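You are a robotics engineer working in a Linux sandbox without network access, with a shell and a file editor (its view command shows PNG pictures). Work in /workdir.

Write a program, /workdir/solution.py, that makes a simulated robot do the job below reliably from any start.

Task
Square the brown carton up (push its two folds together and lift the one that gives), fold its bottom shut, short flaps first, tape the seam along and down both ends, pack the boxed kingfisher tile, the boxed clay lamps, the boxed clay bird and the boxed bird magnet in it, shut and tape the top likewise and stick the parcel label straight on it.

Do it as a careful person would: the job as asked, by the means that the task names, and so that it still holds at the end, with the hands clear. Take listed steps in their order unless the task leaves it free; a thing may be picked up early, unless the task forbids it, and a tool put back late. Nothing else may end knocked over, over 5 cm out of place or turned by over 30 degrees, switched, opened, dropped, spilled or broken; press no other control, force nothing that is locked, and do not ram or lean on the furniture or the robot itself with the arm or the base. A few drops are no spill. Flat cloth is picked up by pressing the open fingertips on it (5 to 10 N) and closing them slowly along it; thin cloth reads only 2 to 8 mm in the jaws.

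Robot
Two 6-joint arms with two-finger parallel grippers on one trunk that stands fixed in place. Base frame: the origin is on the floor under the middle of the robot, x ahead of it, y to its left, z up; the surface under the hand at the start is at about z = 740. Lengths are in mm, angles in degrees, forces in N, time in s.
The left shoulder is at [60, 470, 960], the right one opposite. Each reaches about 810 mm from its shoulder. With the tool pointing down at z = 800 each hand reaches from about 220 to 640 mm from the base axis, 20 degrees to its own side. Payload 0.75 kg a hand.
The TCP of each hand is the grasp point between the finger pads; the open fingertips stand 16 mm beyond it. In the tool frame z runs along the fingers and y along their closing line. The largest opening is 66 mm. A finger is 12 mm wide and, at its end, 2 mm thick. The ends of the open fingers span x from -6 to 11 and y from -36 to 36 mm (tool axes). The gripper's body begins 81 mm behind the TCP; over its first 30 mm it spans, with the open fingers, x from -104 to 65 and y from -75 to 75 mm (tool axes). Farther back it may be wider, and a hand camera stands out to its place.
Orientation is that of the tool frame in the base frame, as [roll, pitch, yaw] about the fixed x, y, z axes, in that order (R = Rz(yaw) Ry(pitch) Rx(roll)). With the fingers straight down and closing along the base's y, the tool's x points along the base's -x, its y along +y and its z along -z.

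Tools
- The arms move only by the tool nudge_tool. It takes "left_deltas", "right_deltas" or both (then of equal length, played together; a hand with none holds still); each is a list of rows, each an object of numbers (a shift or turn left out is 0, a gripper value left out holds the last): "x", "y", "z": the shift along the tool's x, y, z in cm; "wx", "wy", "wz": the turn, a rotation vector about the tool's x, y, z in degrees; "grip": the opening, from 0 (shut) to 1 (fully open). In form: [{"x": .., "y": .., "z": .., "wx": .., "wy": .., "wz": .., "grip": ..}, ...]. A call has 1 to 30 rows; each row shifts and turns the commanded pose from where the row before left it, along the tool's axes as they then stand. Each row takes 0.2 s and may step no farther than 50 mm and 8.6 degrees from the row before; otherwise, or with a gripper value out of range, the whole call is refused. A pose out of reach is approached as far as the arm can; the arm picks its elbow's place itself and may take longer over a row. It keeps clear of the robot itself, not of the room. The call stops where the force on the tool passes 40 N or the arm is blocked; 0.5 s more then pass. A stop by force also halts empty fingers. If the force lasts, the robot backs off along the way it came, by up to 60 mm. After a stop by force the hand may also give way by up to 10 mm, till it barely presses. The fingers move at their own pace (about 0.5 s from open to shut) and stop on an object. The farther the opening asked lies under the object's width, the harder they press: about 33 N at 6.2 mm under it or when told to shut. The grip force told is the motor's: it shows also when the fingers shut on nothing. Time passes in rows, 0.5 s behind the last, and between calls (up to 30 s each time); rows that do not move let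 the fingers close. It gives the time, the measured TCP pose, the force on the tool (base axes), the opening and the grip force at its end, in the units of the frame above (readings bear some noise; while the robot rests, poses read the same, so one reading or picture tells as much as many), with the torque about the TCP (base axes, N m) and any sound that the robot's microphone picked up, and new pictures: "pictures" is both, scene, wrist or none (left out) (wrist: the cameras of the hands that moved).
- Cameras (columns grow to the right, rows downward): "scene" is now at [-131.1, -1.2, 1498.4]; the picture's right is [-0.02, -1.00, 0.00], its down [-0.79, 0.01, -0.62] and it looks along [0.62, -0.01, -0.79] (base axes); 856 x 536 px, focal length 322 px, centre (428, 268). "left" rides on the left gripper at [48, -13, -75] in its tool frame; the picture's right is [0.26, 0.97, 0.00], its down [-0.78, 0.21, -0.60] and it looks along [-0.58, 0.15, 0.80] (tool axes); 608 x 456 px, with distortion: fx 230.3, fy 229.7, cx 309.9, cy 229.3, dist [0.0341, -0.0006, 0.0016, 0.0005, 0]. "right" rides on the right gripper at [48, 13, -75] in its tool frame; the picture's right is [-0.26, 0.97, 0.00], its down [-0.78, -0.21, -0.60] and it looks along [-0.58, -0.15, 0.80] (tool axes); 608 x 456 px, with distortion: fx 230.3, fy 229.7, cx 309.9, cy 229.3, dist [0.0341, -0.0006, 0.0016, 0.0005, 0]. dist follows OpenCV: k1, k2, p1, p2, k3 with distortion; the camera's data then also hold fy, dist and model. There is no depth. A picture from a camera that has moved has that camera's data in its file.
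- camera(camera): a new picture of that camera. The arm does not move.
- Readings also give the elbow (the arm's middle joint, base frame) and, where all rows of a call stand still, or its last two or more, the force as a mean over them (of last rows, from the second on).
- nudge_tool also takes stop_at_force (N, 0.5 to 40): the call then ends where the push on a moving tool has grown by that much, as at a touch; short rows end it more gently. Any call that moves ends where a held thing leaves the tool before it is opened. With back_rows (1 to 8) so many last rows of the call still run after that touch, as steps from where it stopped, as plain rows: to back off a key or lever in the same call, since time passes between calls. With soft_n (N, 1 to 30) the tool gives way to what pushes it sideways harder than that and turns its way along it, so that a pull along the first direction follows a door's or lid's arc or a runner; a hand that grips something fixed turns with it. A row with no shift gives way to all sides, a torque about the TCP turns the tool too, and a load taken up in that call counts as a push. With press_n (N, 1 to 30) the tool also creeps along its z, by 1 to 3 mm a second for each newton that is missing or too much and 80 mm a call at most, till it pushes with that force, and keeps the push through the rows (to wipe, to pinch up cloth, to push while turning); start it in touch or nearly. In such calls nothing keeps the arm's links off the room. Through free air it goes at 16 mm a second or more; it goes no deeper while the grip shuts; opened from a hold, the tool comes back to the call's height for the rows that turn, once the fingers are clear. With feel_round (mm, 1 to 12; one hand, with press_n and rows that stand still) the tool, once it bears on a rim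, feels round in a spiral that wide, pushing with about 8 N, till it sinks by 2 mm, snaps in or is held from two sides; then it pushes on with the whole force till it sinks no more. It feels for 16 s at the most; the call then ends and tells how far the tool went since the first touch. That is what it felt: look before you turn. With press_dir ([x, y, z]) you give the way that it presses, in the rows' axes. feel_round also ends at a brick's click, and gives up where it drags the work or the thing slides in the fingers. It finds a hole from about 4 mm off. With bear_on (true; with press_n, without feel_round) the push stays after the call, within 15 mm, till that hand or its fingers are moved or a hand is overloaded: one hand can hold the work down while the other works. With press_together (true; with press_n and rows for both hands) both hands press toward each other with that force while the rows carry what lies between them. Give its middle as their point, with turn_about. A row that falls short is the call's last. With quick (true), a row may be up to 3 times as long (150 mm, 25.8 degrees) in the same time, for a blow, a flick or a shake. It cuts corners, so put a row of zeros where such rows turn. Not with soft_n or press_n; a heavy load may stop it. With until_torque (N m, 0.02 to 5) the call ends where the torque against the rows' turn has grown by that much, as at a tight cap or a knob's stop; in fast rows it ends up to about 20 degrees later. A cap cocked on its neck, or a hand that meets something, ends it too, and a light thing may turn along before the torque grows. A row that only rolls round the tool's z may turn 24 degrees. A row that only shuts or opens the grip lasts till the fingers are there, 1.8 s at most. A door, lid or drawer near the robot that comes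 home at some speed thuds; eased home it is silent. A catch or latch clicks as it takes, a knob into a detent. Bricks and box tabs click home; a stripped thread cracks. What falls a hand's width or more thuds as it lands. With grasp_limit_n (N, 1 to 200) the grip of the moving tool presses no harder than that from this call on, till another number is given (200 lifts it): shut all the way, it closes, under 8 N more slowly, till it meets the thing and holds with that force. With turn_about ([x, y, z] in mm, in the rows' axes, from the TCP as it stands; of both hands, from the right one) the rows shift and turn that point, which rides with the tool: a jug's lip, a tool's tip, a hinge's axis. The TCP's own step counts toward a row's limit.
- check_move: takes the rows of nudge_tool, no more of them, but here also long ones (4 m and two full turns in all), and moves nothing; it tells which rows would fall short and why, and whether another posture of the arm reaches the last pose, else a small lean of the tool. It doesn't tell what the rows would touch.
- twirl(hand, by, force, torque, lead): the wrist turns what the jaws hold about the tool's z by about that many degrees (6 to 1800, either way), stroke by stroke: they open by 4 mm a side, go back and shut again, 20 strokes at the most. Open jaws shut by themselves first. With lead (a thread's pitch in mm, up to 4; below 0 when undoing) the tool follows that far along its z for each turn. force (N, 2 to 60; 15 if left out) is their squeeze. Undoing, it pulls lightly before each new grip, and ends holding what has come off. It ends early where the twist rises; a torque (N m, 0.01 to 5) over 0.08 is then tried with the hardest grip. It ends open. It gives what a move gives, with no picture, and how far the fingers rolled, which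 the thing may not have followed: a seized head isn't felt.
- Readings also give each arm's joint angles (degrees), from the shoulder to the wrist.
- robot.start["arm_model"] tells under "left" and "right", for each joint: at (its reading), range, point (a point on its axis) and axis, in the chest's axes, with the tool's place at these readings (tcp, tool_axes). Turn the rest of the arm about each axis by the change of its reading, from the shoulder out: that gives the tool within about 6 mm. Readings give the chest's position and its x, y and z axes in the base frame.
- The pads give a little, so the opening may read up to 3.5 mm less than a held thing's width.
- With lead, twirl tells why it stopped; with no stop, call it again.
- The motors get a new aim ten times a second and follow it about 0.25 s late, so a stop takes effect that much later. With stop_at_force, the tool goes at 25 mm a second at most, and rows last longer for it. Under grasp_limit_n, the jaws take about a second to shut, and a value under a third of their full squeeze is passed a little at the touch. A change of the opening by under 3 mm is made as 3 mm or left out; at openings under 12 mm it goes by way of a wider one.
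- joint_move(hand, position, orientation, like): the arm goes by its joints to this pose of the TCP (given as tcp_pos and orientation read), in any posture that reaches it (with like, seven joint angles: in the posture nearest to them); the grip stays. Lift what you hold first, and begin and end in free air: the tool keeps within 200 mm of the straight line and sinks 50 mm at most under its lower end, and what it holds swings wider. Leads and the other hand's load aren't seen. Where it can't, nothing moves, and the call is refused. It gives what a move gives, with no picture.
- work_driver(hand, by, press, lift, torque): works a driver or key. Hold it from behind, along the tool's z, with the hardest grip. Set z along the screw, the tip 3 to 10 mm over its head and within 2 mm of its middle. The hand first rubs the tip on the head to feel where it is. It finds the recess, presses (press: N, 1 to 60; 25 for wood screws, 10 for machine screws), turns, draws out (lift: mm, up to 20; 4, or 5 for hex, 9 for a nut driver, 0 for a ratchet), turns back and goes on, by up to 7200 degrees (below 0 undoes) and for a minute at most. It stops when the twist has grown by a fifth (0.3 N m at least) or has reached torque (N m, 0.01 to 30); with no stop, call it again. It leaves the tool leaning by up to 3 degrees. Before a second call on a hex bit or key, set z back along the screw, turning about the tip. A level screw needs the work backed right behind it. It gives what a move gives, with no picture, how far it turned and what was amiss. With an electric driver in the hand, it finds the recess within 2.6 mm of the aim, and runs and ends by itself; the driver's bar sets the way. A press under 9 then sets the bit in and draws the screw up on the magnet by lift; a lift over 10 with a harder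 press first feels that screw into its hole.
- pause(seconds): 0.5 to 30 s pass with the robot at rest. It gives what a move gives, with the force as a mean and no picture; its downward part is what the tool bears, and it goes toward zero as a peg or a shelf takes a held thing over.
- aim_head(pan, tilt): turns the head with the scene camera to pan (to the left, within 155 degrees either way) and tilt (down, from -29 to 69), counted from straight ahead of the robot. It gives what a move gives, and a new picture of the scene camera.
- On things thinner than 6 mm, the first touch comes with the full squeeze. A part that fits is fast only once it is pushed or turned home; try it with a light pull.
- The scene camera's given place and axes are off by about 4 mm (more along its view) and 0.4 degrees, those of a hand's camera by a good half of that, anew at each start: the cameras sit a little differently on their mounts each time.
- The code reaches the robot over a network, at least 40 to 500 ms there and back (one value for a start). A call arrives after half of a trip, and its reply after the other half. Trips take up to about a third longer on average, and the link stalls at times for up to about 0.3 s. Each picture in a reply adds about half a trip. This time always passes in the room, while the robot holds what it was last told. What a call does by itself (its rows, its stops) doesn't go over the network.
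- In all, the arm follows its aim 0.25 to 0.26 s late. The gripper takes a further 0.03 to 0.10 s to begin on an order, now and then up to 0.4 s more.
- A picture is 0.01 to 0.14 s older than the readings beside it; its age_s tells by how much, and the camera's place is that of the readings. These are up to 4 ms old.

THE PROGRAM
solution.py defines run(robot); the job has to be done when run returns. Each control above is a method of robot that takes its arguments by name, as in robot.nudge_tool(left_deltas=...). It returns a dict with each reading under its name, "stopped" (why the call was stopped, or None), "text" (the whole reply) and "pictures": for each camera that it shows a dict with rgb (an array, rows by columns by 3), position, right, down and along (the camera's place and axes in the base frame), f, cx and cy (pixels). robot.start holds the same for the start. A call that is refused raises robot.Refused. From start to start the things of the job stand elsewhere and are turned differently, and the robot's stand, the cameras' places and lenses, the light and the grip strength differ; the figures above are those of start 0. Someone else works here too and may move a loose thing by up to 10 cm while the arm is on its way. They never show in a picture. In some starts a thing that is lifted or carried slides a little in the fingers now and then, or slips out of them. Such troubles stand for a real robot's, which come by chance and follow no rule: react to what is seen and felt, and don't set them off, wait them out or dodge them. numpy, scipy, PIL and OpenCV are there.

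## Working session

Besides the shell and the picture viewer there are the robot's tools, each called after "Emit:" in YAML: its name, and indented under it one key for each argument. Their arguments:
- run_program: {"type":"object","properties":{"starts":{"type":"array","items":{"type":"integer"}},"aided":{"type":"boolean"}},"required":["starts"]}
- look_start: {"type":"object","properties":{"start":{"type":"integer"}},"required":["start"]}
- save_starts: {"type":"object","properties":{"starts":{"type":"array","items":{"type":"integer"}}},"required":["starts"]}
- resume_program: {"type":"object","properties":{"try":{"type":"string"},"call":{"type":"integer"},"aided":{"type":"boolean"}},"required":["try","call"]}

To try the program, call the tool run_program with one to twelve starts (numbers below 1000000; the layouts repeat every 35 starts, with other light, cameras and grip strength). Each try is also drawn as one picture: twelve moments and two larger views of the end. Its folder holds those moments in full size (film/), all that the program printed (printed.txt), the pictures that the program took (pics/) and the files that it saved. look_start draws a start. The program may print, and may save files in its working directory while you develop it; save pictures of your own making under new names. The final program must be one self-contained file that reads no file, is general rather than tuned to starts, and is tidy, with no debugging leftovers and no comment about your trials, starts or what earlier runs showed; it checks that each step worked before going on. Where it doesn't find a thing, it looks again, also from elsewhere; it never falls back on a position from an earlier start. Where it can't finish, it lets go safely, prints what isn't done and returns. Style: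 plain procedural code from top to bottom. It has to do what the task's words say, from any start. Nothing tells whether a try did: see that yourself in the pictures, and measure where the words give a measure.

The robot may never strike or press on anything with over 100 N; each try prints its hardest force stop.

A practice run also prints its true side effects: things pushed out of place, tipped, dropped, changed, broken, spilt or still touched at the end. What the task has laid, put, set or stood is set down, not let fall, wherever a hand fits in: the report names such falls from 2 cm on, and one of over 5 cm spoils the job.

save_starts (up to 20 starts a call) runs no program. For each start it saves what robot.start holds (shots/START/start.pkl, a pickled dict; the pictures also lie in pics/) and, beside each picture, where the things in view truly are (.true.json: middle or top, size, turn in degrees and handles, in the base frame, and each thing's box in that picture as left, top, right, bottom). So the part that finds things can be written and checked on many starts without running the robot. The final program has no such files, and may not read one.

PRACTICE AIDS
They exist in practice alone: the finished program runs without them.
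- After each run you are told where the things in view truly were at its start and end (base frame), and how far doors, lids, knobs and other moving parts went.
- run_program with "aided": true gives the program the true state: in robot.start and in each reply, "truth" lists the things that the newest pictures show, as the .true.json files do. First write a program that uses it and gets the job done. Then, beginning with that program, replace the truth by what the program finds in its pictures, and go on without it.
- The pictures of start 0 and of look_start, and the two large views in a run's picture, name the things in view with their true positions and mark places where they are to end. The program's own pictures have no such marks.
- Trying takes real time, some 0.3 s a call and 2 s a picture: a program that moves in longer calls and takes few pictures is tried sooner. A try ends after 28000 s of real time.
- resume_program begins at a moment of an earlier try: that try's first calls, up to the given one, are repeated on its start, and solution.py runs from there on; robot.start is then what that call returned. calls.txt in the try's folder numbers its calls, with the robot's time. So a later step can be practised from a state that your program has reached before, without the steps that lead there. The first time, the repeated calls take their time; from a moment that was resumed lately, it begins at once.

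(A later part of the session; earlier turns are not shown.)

```bash
cd /workdir; cat src/a_core.py
```

```text
"""Square up a flat carton, tape its bottom, pack four boxed goods, tape its top and label it.

Lengths are in mm, angles in degrees, forces in N. A pose is (position, rotation matrix).
"""
import itertools
from types import SimpleNamespace

import cv2
import numpy as np
import scipy.sparse as sparse
from scipy.optimize import least_squares, minimize
from scipy.sparse.csgraph import connected_components
from scipy.spatial.transform import Rotation

X, Y, Z = np.eye(3)
HANDS = ("left", "right")
TABLE = 740.0
TIP = np.array([0, 0, 16.0])  # between the fingertips, tool axes
NOW = SimpleNamespace()       # the robot, its newest readings and what is known of the scene
ARM = {}                      # per hand: calibration, aim and command


class Failed(Exception):
    """A step did not work."""


class OutOfReach(Failed):
    """An arm cannot follow a route."""


# ---------------------------------------------------------------- geometry

def unit(v):
    v = np.asarray(v, float)
    return v / np.linalg.norm(v)


def cross(a, b):
    return np.array([a[1] * b[2] - a[2] * b[1], a[2] * b[0] - a[0] * b[2], a[0] * b[1] - a[1] * b[0]])


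def sin(a):
    return np.sin(np.radians(a))


def cos(a):
    return np.cos(np.radians(a))


def wrap(a, period=360):
    return (a + period / 2) % period - period / 2


def azimuth(v):
    return np.degrees(np.arctan2(v[1], v[0]))


def rot_y(a):
    c, s = cos(a), sin(a)
    return np.array([[c, 0, s], [0, 1, 0], [-s, 0, c]])


def rot_z(a):
    c, s = cos(a), sin(a)
    return np.array([[c, -s, 0], [s, c, 0], [0, 0, 1]])


def turn(vector):
    return Rotation.from_rotvec(vector, degrees=True).as_matrix()


def turn_of(matrix):
    return Rotation.from_matrix(matrix).as_rotvec(degrees=True)


def tool(along, x=None, y=None):
    """The tool's rotation with its fingers along a direction and its x or y near another."""
    z = unit(along)
    y = cross(z, x) if y is None else np.asarray(y, float)
    y = unit(y - z * (y @ z))
    return np.column_stack([cross(y, z), y, z])


def leaning(toward, tilt, roll=0):
    """The tool's rotation with its fingers down and its body leaning by `tilt` toward a level direction."""
    return tool(-toward * sin(tilt) - Z * cos(tilt), x=toward * cos(tilt) - Z * sin(tilt)) @ rot_z(roll)


def at(point, rotation, own=TIP):
    """The pose that brings the tool's point `own` to `point`."""
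    return np.asarray(point, float) - rotation @ own, rotation


# ---------------------------------------------------------------- the arms

SHOULDER = {"left": np.array([60.0, 470, 960]), "right": np.array([60.0, -470, 960])}
MIRROR = {"left": -1, "right": 1}
UPPER_ARM, ELBOW_SET, FOREARM, WRIST_TO_TCP = 305.85, 11.23, 300.0, 199.7
JOINT_LOW = np.array([-175, -104, 18, -175, -105, -175.0])
JOINT_HIGH = np.array([175, 70, 178, 175, 126, 175.0])
FRICTION = np.array([0.12, 0.5, 0.1, 0.13, 0.12, 0.15])  # lag of each joint, degrees
FRICTION_PER_LOAD = 0.075                                # further lag per N m
SAG = np.array([0, 0.17, 0.09, 0.5, 0.25, 0])            # degrees per N m of the arm's weight
GIVE = np.array([0.35, 0.235, 0.155, 0.85, 0.45, 1.5])   # degrees per N m of outer load
PLATFORM = (175.0, 833.0)                                # its front edge and its top
BODY = np.array([[-5, y, -95, 30] for y in (-55, 0, 55)]  # balls that cover the hand: x, y, z, radius
                + [[-88, 0, -122, 32], [52, 0, -87, 24], [0, 0, -150, 40], [0, 0, -200, 45]], float)


def links(hand, q):
    """TCP pose, elbow, wrist centre and joint axes for joint angles q."""
    s = MIRROR[hand]
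    base = rot_z(s * q[0])
    elbow = SHOULDER[hand] + base @ rot_y(q[1] + ELBOW_SET)[:, 2] * UPPER_ARM
    fore = base @ rot_y(q[1] + q[2])
    wrist = elbow + fore[:, 2] * FOREARM
    rolled = fore @ rot_z(s * q[3])
    rotation = rolled @ rot_y(q[4]) @ rot_z(s * q[5])
    axes = np.array([s * Z, base[:, 1], base[:, 1], s * fore[:, 2], rolled[:, 1], s * rotation[:, 2]])
    return wrist + rotation[:, 2] * WRIST_TO_TCP, rotation, elbow, wrist, axes


def forward(hand, q):
    return links(hand, q)[:2]


def inverse(hand, pose):
    """Both wrist postures that reach the pose; none if it is too far."""
    s = MIRROR[hand]
    w = pose[0] - pose[1][:, 2] * WRIST_TO_TCP - SHOULDER[hand]
    c = (w @ w - UPPER_ARM ** 2 - FOREARM ** 2) / (2 * UPPER_ARM * FOREARM)
    if abs(c) > 1:
        return []
    bend = np.degrees(np.arccos(c))
    lean = np.degrees(np.arctan2(np.hypot(w[0], w[1]), w[2]) - np.arctan2(FOREARM * sin(bend), UPPER_ARM + FOREARM * c))
    m = (rot_z(azimuth(w)) @ rot_y(lean + bend)).T @ pose[1]
    q4, q5, q6 = azimuth(m[:, 2]), np.degrees(np.arccos(np.clip(m[2, 2], -1, 1))), azimuth([-m[2, 0], m[2, 1]])
    arm = [s * azimuth(w), lean - ELBOW_SET, bend + ELBOW_SET]
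    return [np.array(arm + [s * q4, q5, s * q6]), np.array(arm + [s * wrap(q4 + 180), -q5, s * wrap(q6 + 180)])]


def nearest(hand, pose, near):
    options = [near + wrap(q - near) for q in inverse(hand, pose)]
    return min(options, key=lambda q: np.abs(q - near).sum(), default=None)


def margin(q):
    return -99 if q is None else np.minimum(q - JOINT_LOW, JOINT_HIGH - q).min()


def headroom(hand, q):
    """How far the gripper's body, its cameras and the wrist stay clear of the robot's platform."""
    p, rotation = forward(hand, q)
    points = p + BODY[:, :3] @ rotation.T
    ahead, above = points[:, 0] - PLATFORM[0], points[:, 2] - PLATFORM[1]
    return (np.hypot(np.maximum(ahead, 0), np.maximum(above, 0)) + np.minimum(np.maximum(ahead, above), 0) - BODY[:, 3]).min()


def command_for(hand, q, way, push):
    """The pose to ask for so that the soft joints come to q while the tool exerts `push`."""
    arm = ARM[hand]
    p, rotation, elbow, wrist, axes = links(hand, q)
    pivots = np.array([SHOULDER[hand], SHOULDER[hand], elbow, wrist, wrist, wrist])

    def torque(point, force):
        return (np.cross(point - pivots, force) * axes).sum(1) / 1000

    weight = (torque((SHOULDER[hand] + elbow) / 2, -7.85 * Z) * (np.arange(6) < 2)
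              + torque((elbow + wrist) / 2, -7.85 * Z) * (np.arange(6) < 3)
              + torque(wrist + 90 * rotation[:, 2], -8.8 * Z))
    outer = torque(p + rotation @ arm.load_at, -arm.load * Z) + torque(p + rotation @ arm.push_at, -push)
    lag = way * (FRICTION + FRICTION_PER_LOAD * np.abs(weight + outer))
    return q - arm.offset + lag - SAG * weight - GIVE * outer + arm.trim


def call(name, **arguments):
    try:
        reply = getattr(NOW.robot, name)(**arguments)
    except NOW.robot.Refused as refusal:
        raise Failed("the robot refused a move: " + str(refusal)) from None
    NOW.read = {key: value for key, value in NOW.read.items() if "mean" not in key}
    NOW.read.update({key: value for key, value in reply.items() if key != "pictures"})
    return reply


def joints_read(hand):
    return np.delete(np.array(NOW.read[hand + "_joint angles"], float), 2)


def pose_read(hand):
    rotation = Rotation.from_euler("xyz", NOW.read[hand + "_orientation"], degrees=True).as_matrix()
    return np.array(NOW.read[hand + "_tcp_pos"], float), rotation


def joints(hand):
    """The true joint angles, refined by the finer pose reading."""
    rough = joints_read(hand)
    fine = nearest(hand, pose_read(hand), rough)
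    if fine is None or np.abs(fine - rough).max() > 0.5:
        fine = rough
    return fine + ARM[hand].offset


def where(hand, own=None):
    """The true pose of the tool, or the true place of one of its points."""
    p, rotation = forward(hand, joints(hand))
    return (p, rotation) if own is None else p + rotation @ own


def aim(hand):
    return forward(hand, ARM[hand].q)


def shifted(hand, by):
    p, rotation = aim(hand)
    return p + by, rotation


def force(hand):
    return np.array(NOW.read.get(hand + "_mean force") or NOW.read[hand + "_contact_force"], float)


def opening(hand):
    return NOW.read[hand + "_grip_width"]


def rebase(hand):
    """Take the place where the hand is as its aim and command, as the robot does after a stop."""
    arm = ARM[hand]
    arm.q, arm.command = joints(hand), pose_read(hand)
    arm.way, arm.trim, arm.push, arm.adrift = np.zeros(6), np.zeros(6), np.zeros(3), True


def play(paths, grip=None, push=None, rest=2, **options):
    """Run the hands along equally long lists of joint angles. True unless the robot stopped them."""
    commands = {}
    for hand, path in paths.items():
        arm = ARM[hand]
        before, after = arm.push, np.asarray((push or {}).get(hand, arm.push), float)
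        commands[hand] = [arm.command]
        for k, q in enumerate(path):
            step = q - arm.q
            arm.way = np.clip(arm.way + step / 0.1, -1, 1)
            arm.trim = arm.trim * np.exp(-np.abs(step) / 12)
            arm.q, arm.push = q, before + (after - before) * (k + 1) / len(path)
            commands[hand].append(forward(hand, command_for(hand, q, arm.way, arm.push)))
        arm.command = commands[hand][-1]
    rows = {hand: [] for hand in paths}
    for k in range(len(commands[hand]) - 1):
        steps = {h: (c[k][1].T @ (c[k + 1][0] - c[k][0]), turn_of(c[k][1].T @ c[k + 1][1])) for h, c in commands.items()}
        parts = 1 + int(max(max(np.linalg.norm(s) / 49, np.linalg.norm(w) / 8.5) for s, w in steps.values()))
        for h, (s, w) in steps.items():
            for i in range(parts):
                values = np.r_[turn(w * i / parts).T @ s / parts / 10, w / parts]
                rows[h].append(dict(zip(("x", "y", "z", "wx", "wy", "wz"), map(float, values))))
    for hand in rows:
        rows[hand] += [{} for _ in range(rest)]
        if grip and hand in grip:
            rows[hand][0]["grip"] = float(np.clip(grip[hand] / 66, 0, 1))
    for first in range(0, len(rows[hand]), 30):
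        reply = call("nudge_tool", **{h + "_deltas": r[first:first + 30] for h, r in rows.items()}, **options)
        NOW.stop = reply["stopped"] or ("short" if "out of reach" in reply["text"] else None)
        if NOW.stop:
            for h in paths:
                rebase(h)
            return False
    return True


def trace(routes, speed, spin, starts=None):
    """Joint paths that lead the hands together on straight lines through their poses; None if out of reach."""
    routes = {h: r if isinstance(r, list) else [r] for h, r in routes.items()}
    paths = {h: [starts[h] if starts else ARM[h].q] for h in routes}
    for k in range(max(map(len, routes.values()))):
        legs = {}
        for h, route in routes.items():
            (p, rotation), goal = forward(h, paths[h][-1]), route[min(k, len(route) - 1)]
            legs[h] = p, rotation, goal[0] - p, turn_of(rotation.T @ goal[1])
        count = max(1, int(np.ceil(5 * max(max(np.linalg.norm(s) / speed, np.linalg.norm(w) / spin) for _, _, s, w in legs.values()) - 0.05)))
        for h, (p, rotation, s, w) in legs.items():
            for share in np.arange(1, count + 1) / count:
                q = nearest(h, (p + s * share, rotation @ turn(w * share)), paths[h][-1])
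                if margin(q) < min(0, margin(paths[h][0])):
                    return None
                paths[h].append(q)
    return {h: path[1:] for h, path in paths.items()}


def by_hand(left, right):
    return {hand: value for hand, value in zip(HANDS, (left, right)) if value is not None}


def go(left=None, right=None, speed=150, spin=35, **options):
    """Move along straight lines through a pose or a list of poses for each hand."""
    paths = trace(by_hand(left, right), speed, spin)
    if paths is None:
        raise OutOfReach("a pose is out of reach")
    if not play(paths, **options):
        raise Failed("a move was stopped: " + NOW.stop)


def both(routes, first, last=None, **options):
    """Move both hands to one pose of their routes, or along a stretch of them."""
    go(*[routes[hand][first] if last is None else routes[hand][first:last] for hand in HANDS], **options)


def posture(hand, pose):
    """The joint angles for a pose, with the forearm rolled least; None if out of reach."""
    return min((q for q in inverse(hand, pose) if margin(q) > 2), key=lambda q: abs(q[3]), default=None)


def hand_clearance(pose, width, points):
    """How clear a gripper, with its fingers, cameras and wrist, stays of points."""
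    parts = [([-5, 0, -95.5], [30, 75, 14.5]), ([-85, 0, -122], [25, 22, 23]), ([52, 0, -87], [13, 28, 13]), ([0, 0, -175], [42, 42, 65])]
    for near, far in ((0, 8), (8, 18), (18, 30), (30, 44), (44, 61), (61, 97)):
        back = (near + far) / 2
        thick = min(2 + 0.38 * back, 25)
        parts += [([0, side * (width + thick) / 2, 16 - back], [min(6 + 0.29 * back, 27), thick / 2, (far - near) / 2]) for side in (-1, 1)]
    middles, halves = np.array(parts).transpose(1, 0, 2)
    local = (points - pose[0]) @ pose[1]
    local = local[np.linalg.norm(local + Z * 100, axis=1) < 180]
    return outside(local[:, None], (middles, np.eye(3), halves)).min(initial=40)


def room(hand, poses, clear_of=np.zeros((0, 3))):
    """What is left to joint limits, a straight wrist, the platform and given points on the way through poses; and the first joint angles."""
    found = [(-99, None)]
    for first in inverse(hand, poses[0]):
        path = trace({hand: list(poses)}, 200, 60, {hand: first})
        if path and min(abs(q[4]) for q in path[hand]) < 14:
            path = trace({hand: list(poses)}, 40, 15, {hand: first})
        if path:
            spare = min(min(margin(q), abs(q[4]), headroom(hand, q), hand_clearance(forward(hand, q), 0, clear_of) + 4) for q in path[hand] + [first])
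            found.append((spare - abs(first[3]) / 1000, first))
    return max(found, key=lambda item: item[0])


def roomiest(hand, options, route, enough=22, **more):
    """The first option whose route has room enough, else the best one: its route, first joint angles and the option."""
    best = (3, None, None)
    for option in options:
        spare, first = room(hand, route(option), **more)
        if spare > best[0]:
            best = spare, first, option
        if spare >= enough:
            break
    if best[1] is None:
        raise OutOfReach("a pose is out of reach")
    return route(best[2]), best[1], best[2]


def glide(goals, **options):
    """Move evenly by the joints to the angles given per hand."""
    count = 1
    for hand, q in goals.items():
        poses = [forward(hand, ARM[hand].q + (q - ARM[hand].q) * share) for share in np.linspace(0, 1, 9)]
        for a, b in zip(poses, poses[1:]):
            count = max(count, 8 * np.linalg.norm(a[0] - b[0]) / 44, np.linalg.norm(turn_of(a[1].T @ b[1])))
        count = max(count, np.abs(q - ARM[hand].q).max() / 11)
    shares = np.linspace(0, 1, int(np.ceil(count)) + 1)[1:]
    done = play({h: [ARM[h].q + (q - ARM[h].q) * share for share in shares] for h, q in goals.items()}, **options)
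    if not done and NOW.stop != "short":
        raise Failed("a move was stopped: " + NOW.stop)
    for hand, q in goals.items():
        if not done or np.abs(joints(hand) - q).max() > 12:
            anchor(hand, q)


def swing(left=None, right=None, **options):
    """Move by the joints through free air. Rows cannot pass a straight wrist, so a short joint move does."""
    goals = by_hand(left, right)
    for hand in goals:
        if ARM[hand].adrift:
            anchor(hand, ARM[hand].q)
    straight = {h: ARM[h].q + (q - ARM[h].q) * ARM[h].q[4] / (ARM[h].q[4] - q[4]) for h, q in goals.items() if ARM[h].q[4] * q[4] < 0}
    if straight:
        bend = {hand: np.eye(6)[4] * 13 * np.sign(goals[hand][4]) for hand in straight}
        glide({h: straight[h] - bend[h] if h in straight else (ARM[h].q + q) / 2 for h, q in goals.items()}, **options)
        for hand in straight:
            anchor(hand, straight[hand] + bend[hand])
    glide(goals, **options)


def balls(hand, q, width):
    """Middles and radii of balls that cover fingers, gripper and forearm."""
    p, rotation, elbow, wrist, _ = links(hand, q)
    fingers = [[0, side * (width / 2 + out), z, radius] for side in (-1, 1) for out, z, radius in ((0, 10, 8), (4, -10, 15), (8, -35, 22), (10, -62, 27))]
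    own = np.vstack([fingers, BODY])
    forearm = wrist + np.outer(np.linspace(0.2, 1, 5), elbow - wrist)
    return np.vstack([p + own[:, :3] @ rotation.T, forearm]), np.r_[own[:, 3], [45] * 5]


def outside(points, block):
    """How far points lie outside a block given as (middle, axes, half sizes); below zero within it."""
    over = np.abs((points - block[0]) @ block[1]) - block[2]
    return np.linalg.norm(np.maximum(over, 0), axis=-1) + np.minimum(over.max(-1), 0)


def clearances(postures, blocks):
    """For joint angles of both arms: how clear each is of each block, and how clear they are of each other."""
    (a, a_size), (b, b_size) = [balls(hand, postures[hand], opening(hand)) for hand in HANDS]
    apart = (np.linalg.norm(a[:, None] - b, axis=2) - a_size[:, None] - b_size).min()
    return np.array([apart - 15] + [(outside(p, block) - size).min() for p, size in ((a, a_size), (b, b_size)) for block in blocks])


def rise(*hands, by=80):
    """Stop pushing and draw hands up and back along their fingers, or raise the arms where that is out of reach."""
    for hand in hands:
        ARM[hand].push = ARM[hand].push * 0
        try:
            go(**{hand: shifted(hand, (Z - aim(hand)[1][:, 2] / 2) * by)}, speed=80)
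        except Failed:
            play({hand: list(np.linspace(ARM[hand].q, np.maximum(ARM[hand].q - np.eye(6)[1] * by / 7, JOINT_LOW), 7))})


def travel(left=None, right=None, **options):
    """Move to joint angles by a way that keeps clear of the things on the table, raising the arms as need be."""
    goals, blocks = by_hand(left, right), obstacles()
    start = {hand: ARM[hand].q for hand in HANDS}
    end = {**start, **goals}
    needed = np.minimum(20, np.minimum(clearances(start, blocks), clearances(end, blocks)) - 2)

    def aside(postures, up, out):
        return {h: np.maximum(q - [out, up, 0, 0, 0, 0], JOINT_LOW + 5) if h in goals else q for h, q in postures.items()}

    best = (-np.inf, None)
    detours = [(0, 0), (12, 0), (0, 14), (12, 14), (25, 0), (25, 25), (40, 15)]
    for first, last in sorted(((a, b) for a in detours for b in detours), key=lambda pair: np.sum(pair)):
        stops = [start] + [aside(start, *first)] * any(first) + [aside(end, *last)] * any(last) + [end]
        spare = min((clearances({h: a[h] + (b[h] - a[h]) * share for h in HANDS}, blocks) - needed).min()
                    for a, b in zip(stops, stops[1:])
                    for share in np.linspace(0, 1, 3 + int(max(np.abs(a[h] - b[h]).max() for h in HANDS) / 7)))
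        if spare > best[0] + 1:
            best = spare, stops
        if spare >= 0:
            break
    for stop in best[1][1:]:
        swing(*[stop[h] if h in goals else None for h in HANDS], rest=2 if stop is end else 0, **options)


def miss(hand, own=TIP):
    """How far a point of the tool lies from its aim."""
    p, rotation = aim(hand)
    return where(hand, own) - p - rotation @ own


def settle(*hands, within=1.0, own=TIP, along=1):
    """In free air, trim the commands till the tools are at their aims, or are so along an axis."""
    for _ in range(3):
        off = [h for h in hands if np.linalg.norm(miss(h, own) * along) > within and np.linalg.norm(force(h)) < 13]
        if not off:
            break
        for hand in off:
            arm = ARM[hand]
            rest = np.clip(arm.q - joints(hand), -1.5, 1.5)
            matters = np.abs(rest) > 0.06
            arm.way = np.where(matters, np.sign(rest), arm.way)
            arm.trim = arm.trim + rest * matters * 0.9
        play({h: [ARM[h].q] for h in off}, rest=1)


def jaws(limit=200, **widths):
    """Open or shut the grippers to so many mm, pressing no harder than the limit."""
    rows = {h + "_deltas": [{"grip": float(np.clip(w / 66, 0, 1))}, {}] for h, w in widths.items()}
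    call("nudge_tool", grasp_limit_n=limit, **rows)


def anchor(hand, q):
    """Send the arm to joint angles by an absolute command, so that the command is known exactly."""
    arm = ARM[hand]
    arm.way = np.where(np.abs(q - arm.q) > 0.3, np.sign(q - arm.q), arm.way)
    arm.q, arm.trim, arm.push, arm.adrift = q, np.zeros(6), np.zeros(3), False
    asked = command_for(hand, q, arm.way, arm.push)
    arm.command = forward(hand, asked)
    angles = Rotation.from_matrix(arm.command[1]).as_euler("xyz", degrees=True)
    reply = call("joint_move", hand=hand, position=arm.command[0].tolist(), orientation=angles.tolist(),
                 like=np.insert(asked, 2, 0).tolist())
    if reply["stopped"]:
        rebase(hand)


def wake(robot):
    NOW.robot, NOW.read = robot, {key: value for key, value in robot.start.items() if key != "pictures"}
    for hand in HANDS:
        ARM[hand] = SimpleNamespace(offset=np.zeros(6), holds=None, load=0.0, load_at=np.zeros(3), push_at=TIP)
        rebase(hand)
```

```bash
cd /workdir; sed -n 1,430p src/e_steps.py
```

```text
# ---------------------------------------------------------------- closing in

def close_in(hover, find, within=6):
    """Hover at a thing and look again from there, till it lies where it was last seen. Gives what hovering gave."""
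    for _ in range(5):
        result, postures = hover(), [ARM[hand].q for hand in HANDS]
        if find() < within:
            return result if all(ARM[hand].q is q for hand, q in zip(HANDS, postures)) else hover()
    raise Failed("a thing would not keep still")


def begin_both(options, route, enough, own=None):
    """Choose a route about the carton for each hand, and go with shut fingers to where they begin."""
    def hover():
        chosen = {hand: roomiest(hand, options, lambda option: route(hand, option), enough, clear_of=loose_points()) for hand in HANDS}
        travel(*[chosen[hand][1] for hand in HANDS], grip={"left": 0, "right": 0})
        return chosen

    for hand in HANDS:
        ARM[hand].push_at = own(hand) if own else TIP
    routes = {hand: route(hand, option) for hand, (_, _, option) in close_in(hover, find_carton, 10).items()}
    both(routes, 0, rest=0)
    return routes


# ---------------------------------------------------------------- squaring up

CORNER, EDGE = np.array([6, 0, 16.0]), np.array([0, -33, 16.0])  # of the shut left fingertips, of the open right one


def fold_stop(out, up, tilt=20, across=-35):
    """The left hand's pose with its shut fingertips beside the left fold."""
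    c, e, n = sleeve()
    return at(c - e * (105 + out) + n * across + Z * up, tool(e * sin(tilt) - Z * cos(tilt), x=e), CORNER)


def fold_lifter(out, up, angle=2):
    """The right hand's pose with one fingertip at the right fold, which first rises from the elbow: the shoulder bears the push."""
    c, e, n = sleeve()
    point = c + e * (105 + out + 150 * cos(angle)) - n * 35 + Z * (up + 150 * (sin(angle) - sin(2)))
    tilt, sway = np.interp(angle, [10, 80], [18, 45]), np.interp(angle, [2, 10, 25], [-2, 3, 0])
    return at(point, turn(unit(cross(Z, point - SHOULDER["right"])) * sway) @ tool(-e * sin(tilt) - Z * cos(tilt), x=-n), EDGE)


def swivelled(hand, angle):
    """The flat carton as it lies when a hand has dragged its end round by an angle."""
    c, e, _ = sleeve()
    return carton_state(c + (e - rot_z(-angle) @ e) * (75 - 108 * MIRROR[hand]), NOW.box.az - angle, "sleeve", 2)


def swivel_needed(hand, spare):
    """By how much the flat carton has to turn for the right hand to clear the gun, or the left one the robot."""
    box, states = NOW.box, [swivelled(hand, angle) for angle in range(25)]
    roll = np.array([NOW.gun.middle + rot_z(NOW.gun.az) @ [39 + 55 * cos(a), 7.5 + 55 * sin(a), 28] for a in range(0, 360, 10)])
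    for angle, NOW.box in enumerate(states):
        if NOW.box.az < -106 or spare < (fold_stop(0, 0)[0][0] - 392 if hand == "left" else hand_clearance(fold_lifter(7, 0), 66, roll)):
            break
    NOW.box = box
    return angle


def swivel_flat(hand):
    """Turn the flat carton by dragging one end along under the fingertips."""
    angle, (c, e, n), side = swivel_needed(hand, 10), sleeve(), MIRROR[hand]
    ARM[hand].push_at = TIP

    def on_carton(by, up):
        along = rot_z(-by) @ e * side
        point = c + e * (75 - 108 * side) + along * 258 - n * 35 + Z * (up + 10 + side)
        return {hand: at(point, leaning(along, 18, 45 + 45 * side))}

    travel(**{hand: roomiest(hand, (130, 100), lambda high: [on_carton(0, up)[hand] for up in (high, 0)], 5)[1]}, grip={hand: 0})
    go(**on_carton(0, 65))
    if find_flat() < 10:
        go(**on_carton(0, 13))
        go(**on_carton(0, 0), speed=30, push={hand: -Z * 7})
        go(**on_carton(angle, 0), speed=35, push={hand: -n * side * 3 - Z * 7}, rest=3)
        go(**on_carton(angle, 20), push={hand: 0 * Z}, speed=60, rest=0)
        go(**on_carton(angle, 110))
        NOW.box = swivelled(hand, angle)
        find_flat()


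def hover_at_folds():
    """Bring the hands over the folds. Gives the left one's tilt and place along its fold, chosen clear of the goods."""
    for hand in HANDS * 2:
        if swivel_needed(hand, 3):
            swivel_flat(hand)
    things, options = loose_points(), [(tilt, across) for across in (-35, -10, 15, 40) for tilt in (20, 11)]
    choice = max(options, key=lambda option: min(hand_clearance(fold_stop(6, 4, *option), 0, things), 5))
    high, low = (fold_stop(8, 150, *choice), fold_lifter(8, 150)), (fold_stop(-10, 60, *choice), fold_lifter(6, 75))
    travel(*[roomiest(hand, [0], lambda _: [a, b])[1] for hand, a, b in zip(HANDS, high, low)], grip={"left": 0, "right": 66})
    go(*low)
    return choice


def open_carton():
    """Push the two folds together, lift the right one till the walls stand, and pin the carton down by that fold."""
    def stop(out, up=0, angle=0):
        return fold_stop(out, floor + up, np.interp(angle, [45, 70], [tilt, 28]), across)

    def span():
        return np.linalg.norm((where("right", EDGE) - where("left", CORNER)) @ np.column_stack([e, Z]))

    def raise_wall(angle, push, **options):
        go(stop(0.5, 0, angle), fold_lifter(0.5, asked, angle), speed=np.interp(angle, [2, 25], [20, 50]),
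           push={"left": e * push - min(push, 5) * Z, "right": -(e * cos(angle) + Z * sin(angle)) * push}, **options)

    tilt, across = close_in(hover_at_folds, find_flat)
    ARM["left"].push_at, ARM["right"].push_at = CORNER, EDGE
    (_, e, _), floor = sleeve(), 12 * sin(tilt)

    # Feel for the table with both hands.
    go([stop(-10, 17), stop(6, 15)], fold_lifter(7, 18), speed=80, rest=0)
    go(stop(6, -6), fold_lifter(6, -5), speed=25, rest=3)
    felt, table = where("left", CORNER)[2] - TABLE, where("right", EDGE)[2] - TABLE - 0.8
    log("table %.1f %.1f" % (felt - floor, table), tilt, across, force("left")[2], force("right")[2])  # DEV
    if max(felt - floor, table) > 6.5:
        raise Failed("the fingertips did not get down beside the folds")
    NOW.edge_height = asked = NOW.edge_height or table + FOLD_EDGE
    floor = felt
    go(stop(6), fold_lifter(8, asked + 4), speed=30, rest=0)
    go(left=stop(-2), speed=20, push={"left": -2 * Z})
    NOW.box.middle = NOW.box.middle + e * max(0, (where("left", CORNER) - NOW.box.middle) @ e + 107)

    # The right fingertip has to meet the fold's edge: lower it lifts the whole carton, higher it slips over.
    for _ in range(7):
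        go(stop(1), fold_lifter(6, asked + 4), push={"left": -2 * Z, "right": 0 * Z}, speed=30, rest=1)
        for push in (3, 8):
            raise_wall(2, push)
            height, slipped = where("right", EDGE)[2] - TABLE, span() < 356
            if slipped:
                NOW.edge_height = min(max(height - 4, table + 5), NOW.edge_height)
            wrong = 3 if slipped else height - NOW.edge_height
            if not -2.5 < wrong < 2:
                break
        log("edge off %.1f s%.1f" % (wrong, span()))  # DEV
        if -1.8 < wrong < 1:
            break
        asked -= 0.7 * np.clip(wrong, -3, 3)
    for push in (16, 22, 26):
        if span() < 353:
            NOW.edge_height -= 1
            raise Failed("a fingertip slipped over its fold")
        raise_wall(2, push)
        if (force("right") - force("left")) @ e > 52:
            break

    flat = span()
    for angle, share in ((5, 1), (8, 0.9), (11, 0.8), (16, 0.7), (25, 0.55)):
        raise_wall(angle, push * share)
    log("span %.1f -> %.1f push %d" % (flat, span(), push))  # DEV
    if not 2.2 < flat - span() < 16:
        for angle in (16, 8, 2):
            raise_wall(angle, 6)
        NOW.edge_height += 1.3 if flat - span() < 8 else -0.7
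        raise Failed("the fold did not give")
    for angle, push in ((35, 8), (50, 5), (65, 4), (77, 5), (85, 11)):
        raise_wall(angle, push)
    go(stop(14, 14, 90), fold_lifter(0.5, asked, 89), push={"left": 0 * Z, "right": -e * 1.5 - Z * 11}, speed=30)
    go(left=[stop(30, 46, 90), stop(60, 156, 90)], speed=100)
    NOW.box.shear = 90


def flap_grip():
    """Where the left bottom flap of the lying carton is pinched."""
    c, e, n = sleeve()
    return c - e * 105 + 75 * (e * cos(NOW.box.shear) + Z * sin(NOW.box.shear)) - n * 100.5 + Z * 3.5


def stand_carton(pinned):
    """Pinch the left bottom flap, overbend the creases while the right hand pins the carton, and stand it bottom up."""
    ARM["left"].push_at = np.zeros(3)
    goal = np.r_[work_place(), 963.5]

    def pinching(e, pitch):
        n = cross(Z, e)
        return tool(n * cos(pitch) - Z * sin(pitch), x=-Z * cos(pitch) - n * sin(pitch))

    def flip(hand, pitch, point):
        """From the pinch up and round to the work place; the right jaws let their flap turn."""
        e, middle, poses = sleeve()[1], point + sleeve()[1] * LONG, []
        for share in np.linspace(0, 1, 10):
            side = rot_z(wrap(-90 - NOW.box.az) * share) @ e
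            place = middle + (goal - middle) * share + Z * (40 - 25 * share + 45 * sin(180 * share))
            turned = min(share / 0.88, 1) * min(90, 127 - pitch) if hand == "left" else np.interp(share, [0, 0.88, 1], [0, 24, 38])
            poses.append((place + side * LONG * MIRROR[hand], pinching(side, pitch + turned)))
        return poses

    def route(hand, pitch, point):
        e = sleeve()[1]
        place, rotation = point + e * LONG * (1 + MIRROR[hand]), pinching(e, pitch)
        back = place - sleeve()[2] * 50
        return [(back + e * 30 * MIRROR[hand] + Z * 90, rotation), (back + Z * 55, rotation), (place, rotation)] + flip(hand, pitch, point)

    left, first, pitch = roomiest("left", (35, 40, 45, 30), lambda pitch: route("left", pitch, flap_grip()), 12)
    travel(left=first, grip={"left": 66})
    for tries_left in (2, 1, 0):
        close_in(lambda: go(left=route("left", pitch, flap_grip())[1], grip={"left": 66}), find_sleeve, 12)
        point, (_, e, n) = flap_grip(), sleeve()
        go(left=route("left", pitch, point)[2], speed=60)
        settle("left", own=np.zeros(3), within=2)
        jaws(20, left=0)
        if 0.3 < opening("left") < 9:
            break
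        jaws(left=66)
        if not tries_left:
            raise Failed("the left hand missed the flap")
    if pinned:
        arc = [(point + 210 * (Z * sin(a) + e * (1 - cos(a))), pinching(e, pitch)) for a in np.linspace(0, 48, 7)]
        go(arc[1:], aim("right"), speed=100, push={"right": -4 * Z})
        call("pause", seconds=8)
        go(arc[-2::-1], shifted("right", Z * 30 + e * 25), speed=100, push={"right": 0 * Z})
    point = point + e * max(8, (point + e * 2 * LONG)[1] - 80)
    go(left=(point, pinching(e, pitch)), speed=60)
    NOW.box.middle, NOW.box.shear = np.r_[(point + e * 105 + n * 100.5)[:2], TABLE], 90
    ARM["right"].push_at = np.zeros(3)
    find_sleeve()
    right, first, _ = roomiest("right", (35, 42, 50, 58), lambda pitch: route("right", pitch, point), 12)
    travel(right=first, grip={"right": 66})
    go(right=right[1])
    go(right=right[2], speed=60)
    jaws(5, right=0)
    go(flip("left", pitch, point), right[3:], speed=120, spin=30)
    go(*[[shifted(hand, -Z * 12), shifted(hand, X * 16 - Z * 14)] for hand in HANDS], speed=40)
    jaws(left=30, right=30)
    go(*[(aim(hand)[0] + Z * 58 - X * 20, turn(-Y * 10) @ aim(hand)[1]) for hand in HANDS])
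    NOW.box = carton_state(work_place() + [40, 0], -88, "bottom up", 86)
    find_stood()


# ---------------------------------------------------------------- the flaps

def lead_in(angle, up=42):
    """Places (out, up) from a flap's hinge for a fingertip that gets under the splayed flap and raises it."""
    if angle > -8:
        return [(25, up)]
    return [(FLAP * sin(-angle) + 22, FLAP * cos(angle) - 16)] + [(FLAP * sin(-a) + 7, FLAP * cos(a) - 16) for a in np.linspace(angle, -10, 3)]


def fold_short_flaps(farthest, seconds):
    """Fold both short flaps deep into the carton and hold them, so that they stay down."""
    def route(hand, sway):
        (top, e, m), lead = lid(), lead_in(min(NOW.box.flaps[:2]))
        out = e * MIRROR[hand]

        def pose(x, z, angle=0):
            rotation = turn(e * (sway + np.interp(angle, [90, 150], [0, 9 - sway]))) @ leaning(out, np.interp(angle, [95, 150], [25, 1]), 90 * MIRROR[hand])
            return at(top + out * (LONG + x) + Z * (z - 5.75) + m * 8, rotation)

        arc = np.r_[np.linspace(0, farthest, 11), np.linspace(farthest, 60, 6)[1:]]
        return ([pose(lead[0][0], 110)] + [pose(*place) for place in lead]
                + [pose(4 * cos(a) - 42 * sin(a), 42 * cos(a) + 2 * sin(a), a) for a in arc] + [pose(-10, 110)])

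    routes = begin_both((0, 8, -8), route, 10)
    both(routes, 1, speed=120)
    both(routes, 2, -6, speed=70)
    call("pause", seconds=seconds)
    both(routes, -6, 99, speed=90)
    NOW.box.flaps[:2], NOW.box.shear = 86, np.clip(NOW.box.shear, 87.5, 92.5)
    find_flaps(0, 1)


def fold_long_flaps(seconds):
    """Fold both long flaps over the short ones and hold them; they spring back about half way.

    The hands push against each other. If one flap is already down, its hand first pins the carton by it.
    """
    def route(hand, option):
        (top, e, m), lead = lid(), lead_in(min(NOW.box.flaps[2:]), 67)
        side, out = e * MIRROR[hand], -m * MIRROR[hand]
        arc = [(a, np.interp(a, [0, 16, 60], [67, 66, 48])) for a in np.r_[np.linspace(0, 94, 7), 70, 50, 30]]
        places = [(lead[0][0], 105)] + lead + [(5 * cos(a) - r * sin(a), r * cos(a) + 5 * sin(a)) for a, r in arc] + [(0, 105)]
        return [at(top - e * 20 - side * 3 + out * (WIDE + x) + Z * (z - 1.75), leaning(rot_z(option[0]) @ side, option[1])) for x, z in places]

    routes = begin_both([(0, 43), (10, 43), (-10, 43), (0, 50), (20, 45), (-20, 45)], route, 15)
    both(routes, 1, speed=120)
    if max(NOW.box.flaps[2:]) > 30:
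        for hand in HANDS[::1 if NOW.box.flaps[2] > NOW.box.flaps[3] else -1]:
            go(**{hand: routes[hand][2:-4]}, speed=60)
            go(**{hand: routes[hand][-5]}, push={hand: -Z * 8})
    else:
        both(routes, 2, -4, speed=60)
    call("pause", seconds=seconds)
    both(routes, -4, push={hand: 0 * Z for hand in HANDS}, speed=60, rest=0)
    both(routes, -3, 99, speed=80)
    NOW.box.flaps[2:], NOW.box.shear = 48, 90
    find_flaps(2, 3)


def within_reach(step, *arguments):
    """Do a step where the carton stands or, if the hands can't, at the work place."""
    try:
        step(*arguments)
    except OutOfReach:
        shift_carton(work_place(), -90, 0.5)
        step(*arguments)


def fold_flaps():
    """Short flaps first, again if they rise too far for the long ones to pass; then the long ones."""
    for farthest, seconds in ((152, 12), (156, 20), (160, 28)):
        if min(NOW.box.flaps[:2]) < 82 and max(NOW.box.flaps[2:]) < 25:
            within_reach(fold_short_flaps, farthest, seconds)
    if min(NOW.box.flaps[:2]) < 75:
        raise Failed("the short flaps would not stay folded")
    for seconds in (10, 20, 28):
        if min(NOW.box.flaps[2:]) < 40:
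            within_reach(fold_long_flaps, seconds)
    if min(NOW.box.flaps[2:]) < 35:
        raise Failed("the long flaps would not stay folded")


def splay_flaps():
    """Bend the four top flaps outward, out of the gripper's way."""
    def route(hand, sway):
        (top, e, m), poses = lid(), []
        side = e * MIRROR[hand]
        out, half, farthest = (side, LONG, 80) if short else (-m * MIRROR[hand], WIDE, 105)
        for a in np.r_[-18, np.linspace(0, farthest, 7)]:
            tilt = np.interp(a, [0, farthest], [5, 15] if short else [28, 15])
            rotation = leaning(rot_z(sway) @ side, tilt, 90 * MIRROR[hand] * short - sway)
            poses.append(at(top - e * 30 * (not short) + out * (half + 55 * sin(a) - 5 * cos(a)) + Z * (55 * cos(a) + 3 * sin(a) - 1.75 - 4 * short), rotation))
        return [(poses[0][0] + Z * 55, poses[0][1])] + poses + [(poses[-1][0] + Z * 105 + side * 20, poses[-1][1])]

    for short, pair in ((True, [0, 1]), (False, [2, 3])) * 2:
        if max(NOW.box.flaps[pair]) > -25:
            routes = begin_both((0, 20, -20, 40, -40), route, 10)
            both(routes, 1, speed=100)
            both(routes, 2, -1, speed=70)
            call("pause", seconds=2)
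            both(routes, -1, speed=90)
            NOW.box.flaps[pair] = -35 if short else -42
            find_flaps(*pair)


# ---------------------------------------------------------------- moving the carton

def clasping(hand, point, e, sway, tilt, out):
    """The pose that lays the back of the shut fingers against a wall that lies so far out from a point in the carton."""
    side = e * MIRROR[hand]
    return at(point + side * out, turn(e * sway) @ leaning(side, tilt, 90 * MIRROR[hand]), finger_back(hand))


def finger_back(hand):
    return TIP + Y * 2 * MIRROR[hand]


def squeeze(az, newtons):
    return {hand: rot_z(az) @ X * -MIRROR[hand] * newtons for hand in HANDS}


def carry_clasped(stations, options, half=LONG):
    """Clasp two walls and carry the carton through what stations() lists: (point, azimuth from wall to wall, roll about that line)."""
    def route(hand, option):
        def pose(station, up=0, out=0):
            return clasping(hand, station[0] + Z * up, rot_z(station[1]) @ X, option[0] + station[2], option[1], half + out)

        way = stations()
        return [pose(way[0], 60, 45), pose(way[0], 0, 14)] + [pose(station) for station in way] + [pose(way[-1], 0, 15), pose(way[-1], 60, 45)]

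    routes = begin_both(options, route, 18, finger_back)
    both(routes, 1)
    both(routes, 2, speed=40, push=squeeze(stations()[0][1], 9))
    both(routes, 3, -2, speed=70, spin=22, push=squeeze(stations()[-1][1], 9), rest=3)
    both(routes, -2, speed=60, push=squeeze(0, 0))
    both(routes, -1)


def shove_carton(place):
    """Bring the carton nearer to a place with one hand: by the inside of a wall if it is open, else from behind."""
    (top, e, m), faces, things, is_open = lid(), dotted(carton_faces(NOW.box), 10), loose_points(), max(NOW.box.flaps) < 20
    way, half = max(((e, LONG), (-e, LONG), (m, WIDE), (-m, WIDE)), key=lambda side: side[0][:2] @ (place - top[:2]))
    gap, start = way[:2] @ (place - top[:2]), top + way * (half - 32 if is_open else -half - 32)
    best = (3, None, None, None)
    for depth, az, tilt, roll in itertools.product((28, 10, -8) if is_open else (32,), range(0, 360, 30), (10, 25, 40), (0, 90, -90)):
        poses = [at(start + way * ahead + Z * (up - depth), leaning(rot_z(az) @ X, tilt, roll))
                 for ahead, up in ((0, 130), (0, 65), (0, 0), (gap + 22, 0), (gap, 0), (gap, 130))]
        for hand in HANDS:
            if best[0] < 15 and ARM[hand].holds is None and min(hand_clearance(pose, 0, faces) for pose in poses[:3]) > 6:
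                best = max(best, (*room(hand, poses, things), hand, poses), key=lambda plan: plan[0])
    _, first, hand, poses = best
    if hand is None:
        raise OutOfReach("the carton is out of reach")
    ARM[hand].push_at = TIP
    travel(**{h: first if h == hand else lookout(h, top) for h in HANDS}, grip={hand: 0})
    go(**{hand: poses[1:]}, speed=60)
    NOW.box.middle = NOW.box.middle + way * gap


def carry_level(place, az, tilts, half=LONG):
    """Carry the standing carton to a place and a heading by its end walls, or by its long ones."""
    box, quarter = NOW.box, 90 * (half == WIDE)

    def stations():
        start, goal, lift = lid()[0] - Z * 42, np.r_[place, lid()[0][2] - 42], 20 * (box.stance == "bottom up")
        return [(start + (goal - start) * share + Z * up, box.az + (az - box.az) * share + quarter, 0)
                for share, up in [(0, 0)] + [(share, lift) for share in np.linspace(0, 1, 5)] + [(1, 0)]]

    carry_clasped(stations, [(sway, tilt) for tilt in tilts for sway in (0, 15, -15, 30, -30, 45, -45)], half)
    box.middle, box.az = np.r_[place, TABLE], az


def shift_carton(place, az, slack=1):
    """Bring the standing carton to a place and a heading, unless it is about there. Splayed flaps leave no room to clasp it."""
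    box = NOW.box
    splayed = min(box.flaps[:2]) < -20
    for _ in range(5):
        gap = np.linalg.norm(box.middle[:2] - place)
        if gap < 25 and splayed or gap < 20 * slack and abs(box.az - az) < 7 * slack:
            return
        try:
            carry_level(place, az, () if splayed else (27, 35, 22) if min(box.flaps[:2]) > 60 else (42, 48, 37))
            slack *= 1.5
        except OutOfReach:
            shove_carton(place if splayed else work_place())
        find_carton([hand for hand in HANDS if ARM[hand].holds is None])
    raise Failed("the carton could not be moved")


def turn_round():
    """Turn the shut carton till its other end is to the right."""
    place = np.array([tape_place()[0][0], work_place()[1]])
    shift_carton(place, -135)
    carry_level(place, -225, (27, 35, 22), WIDE)
    NOW.box.az += 180
    find_carton()
```

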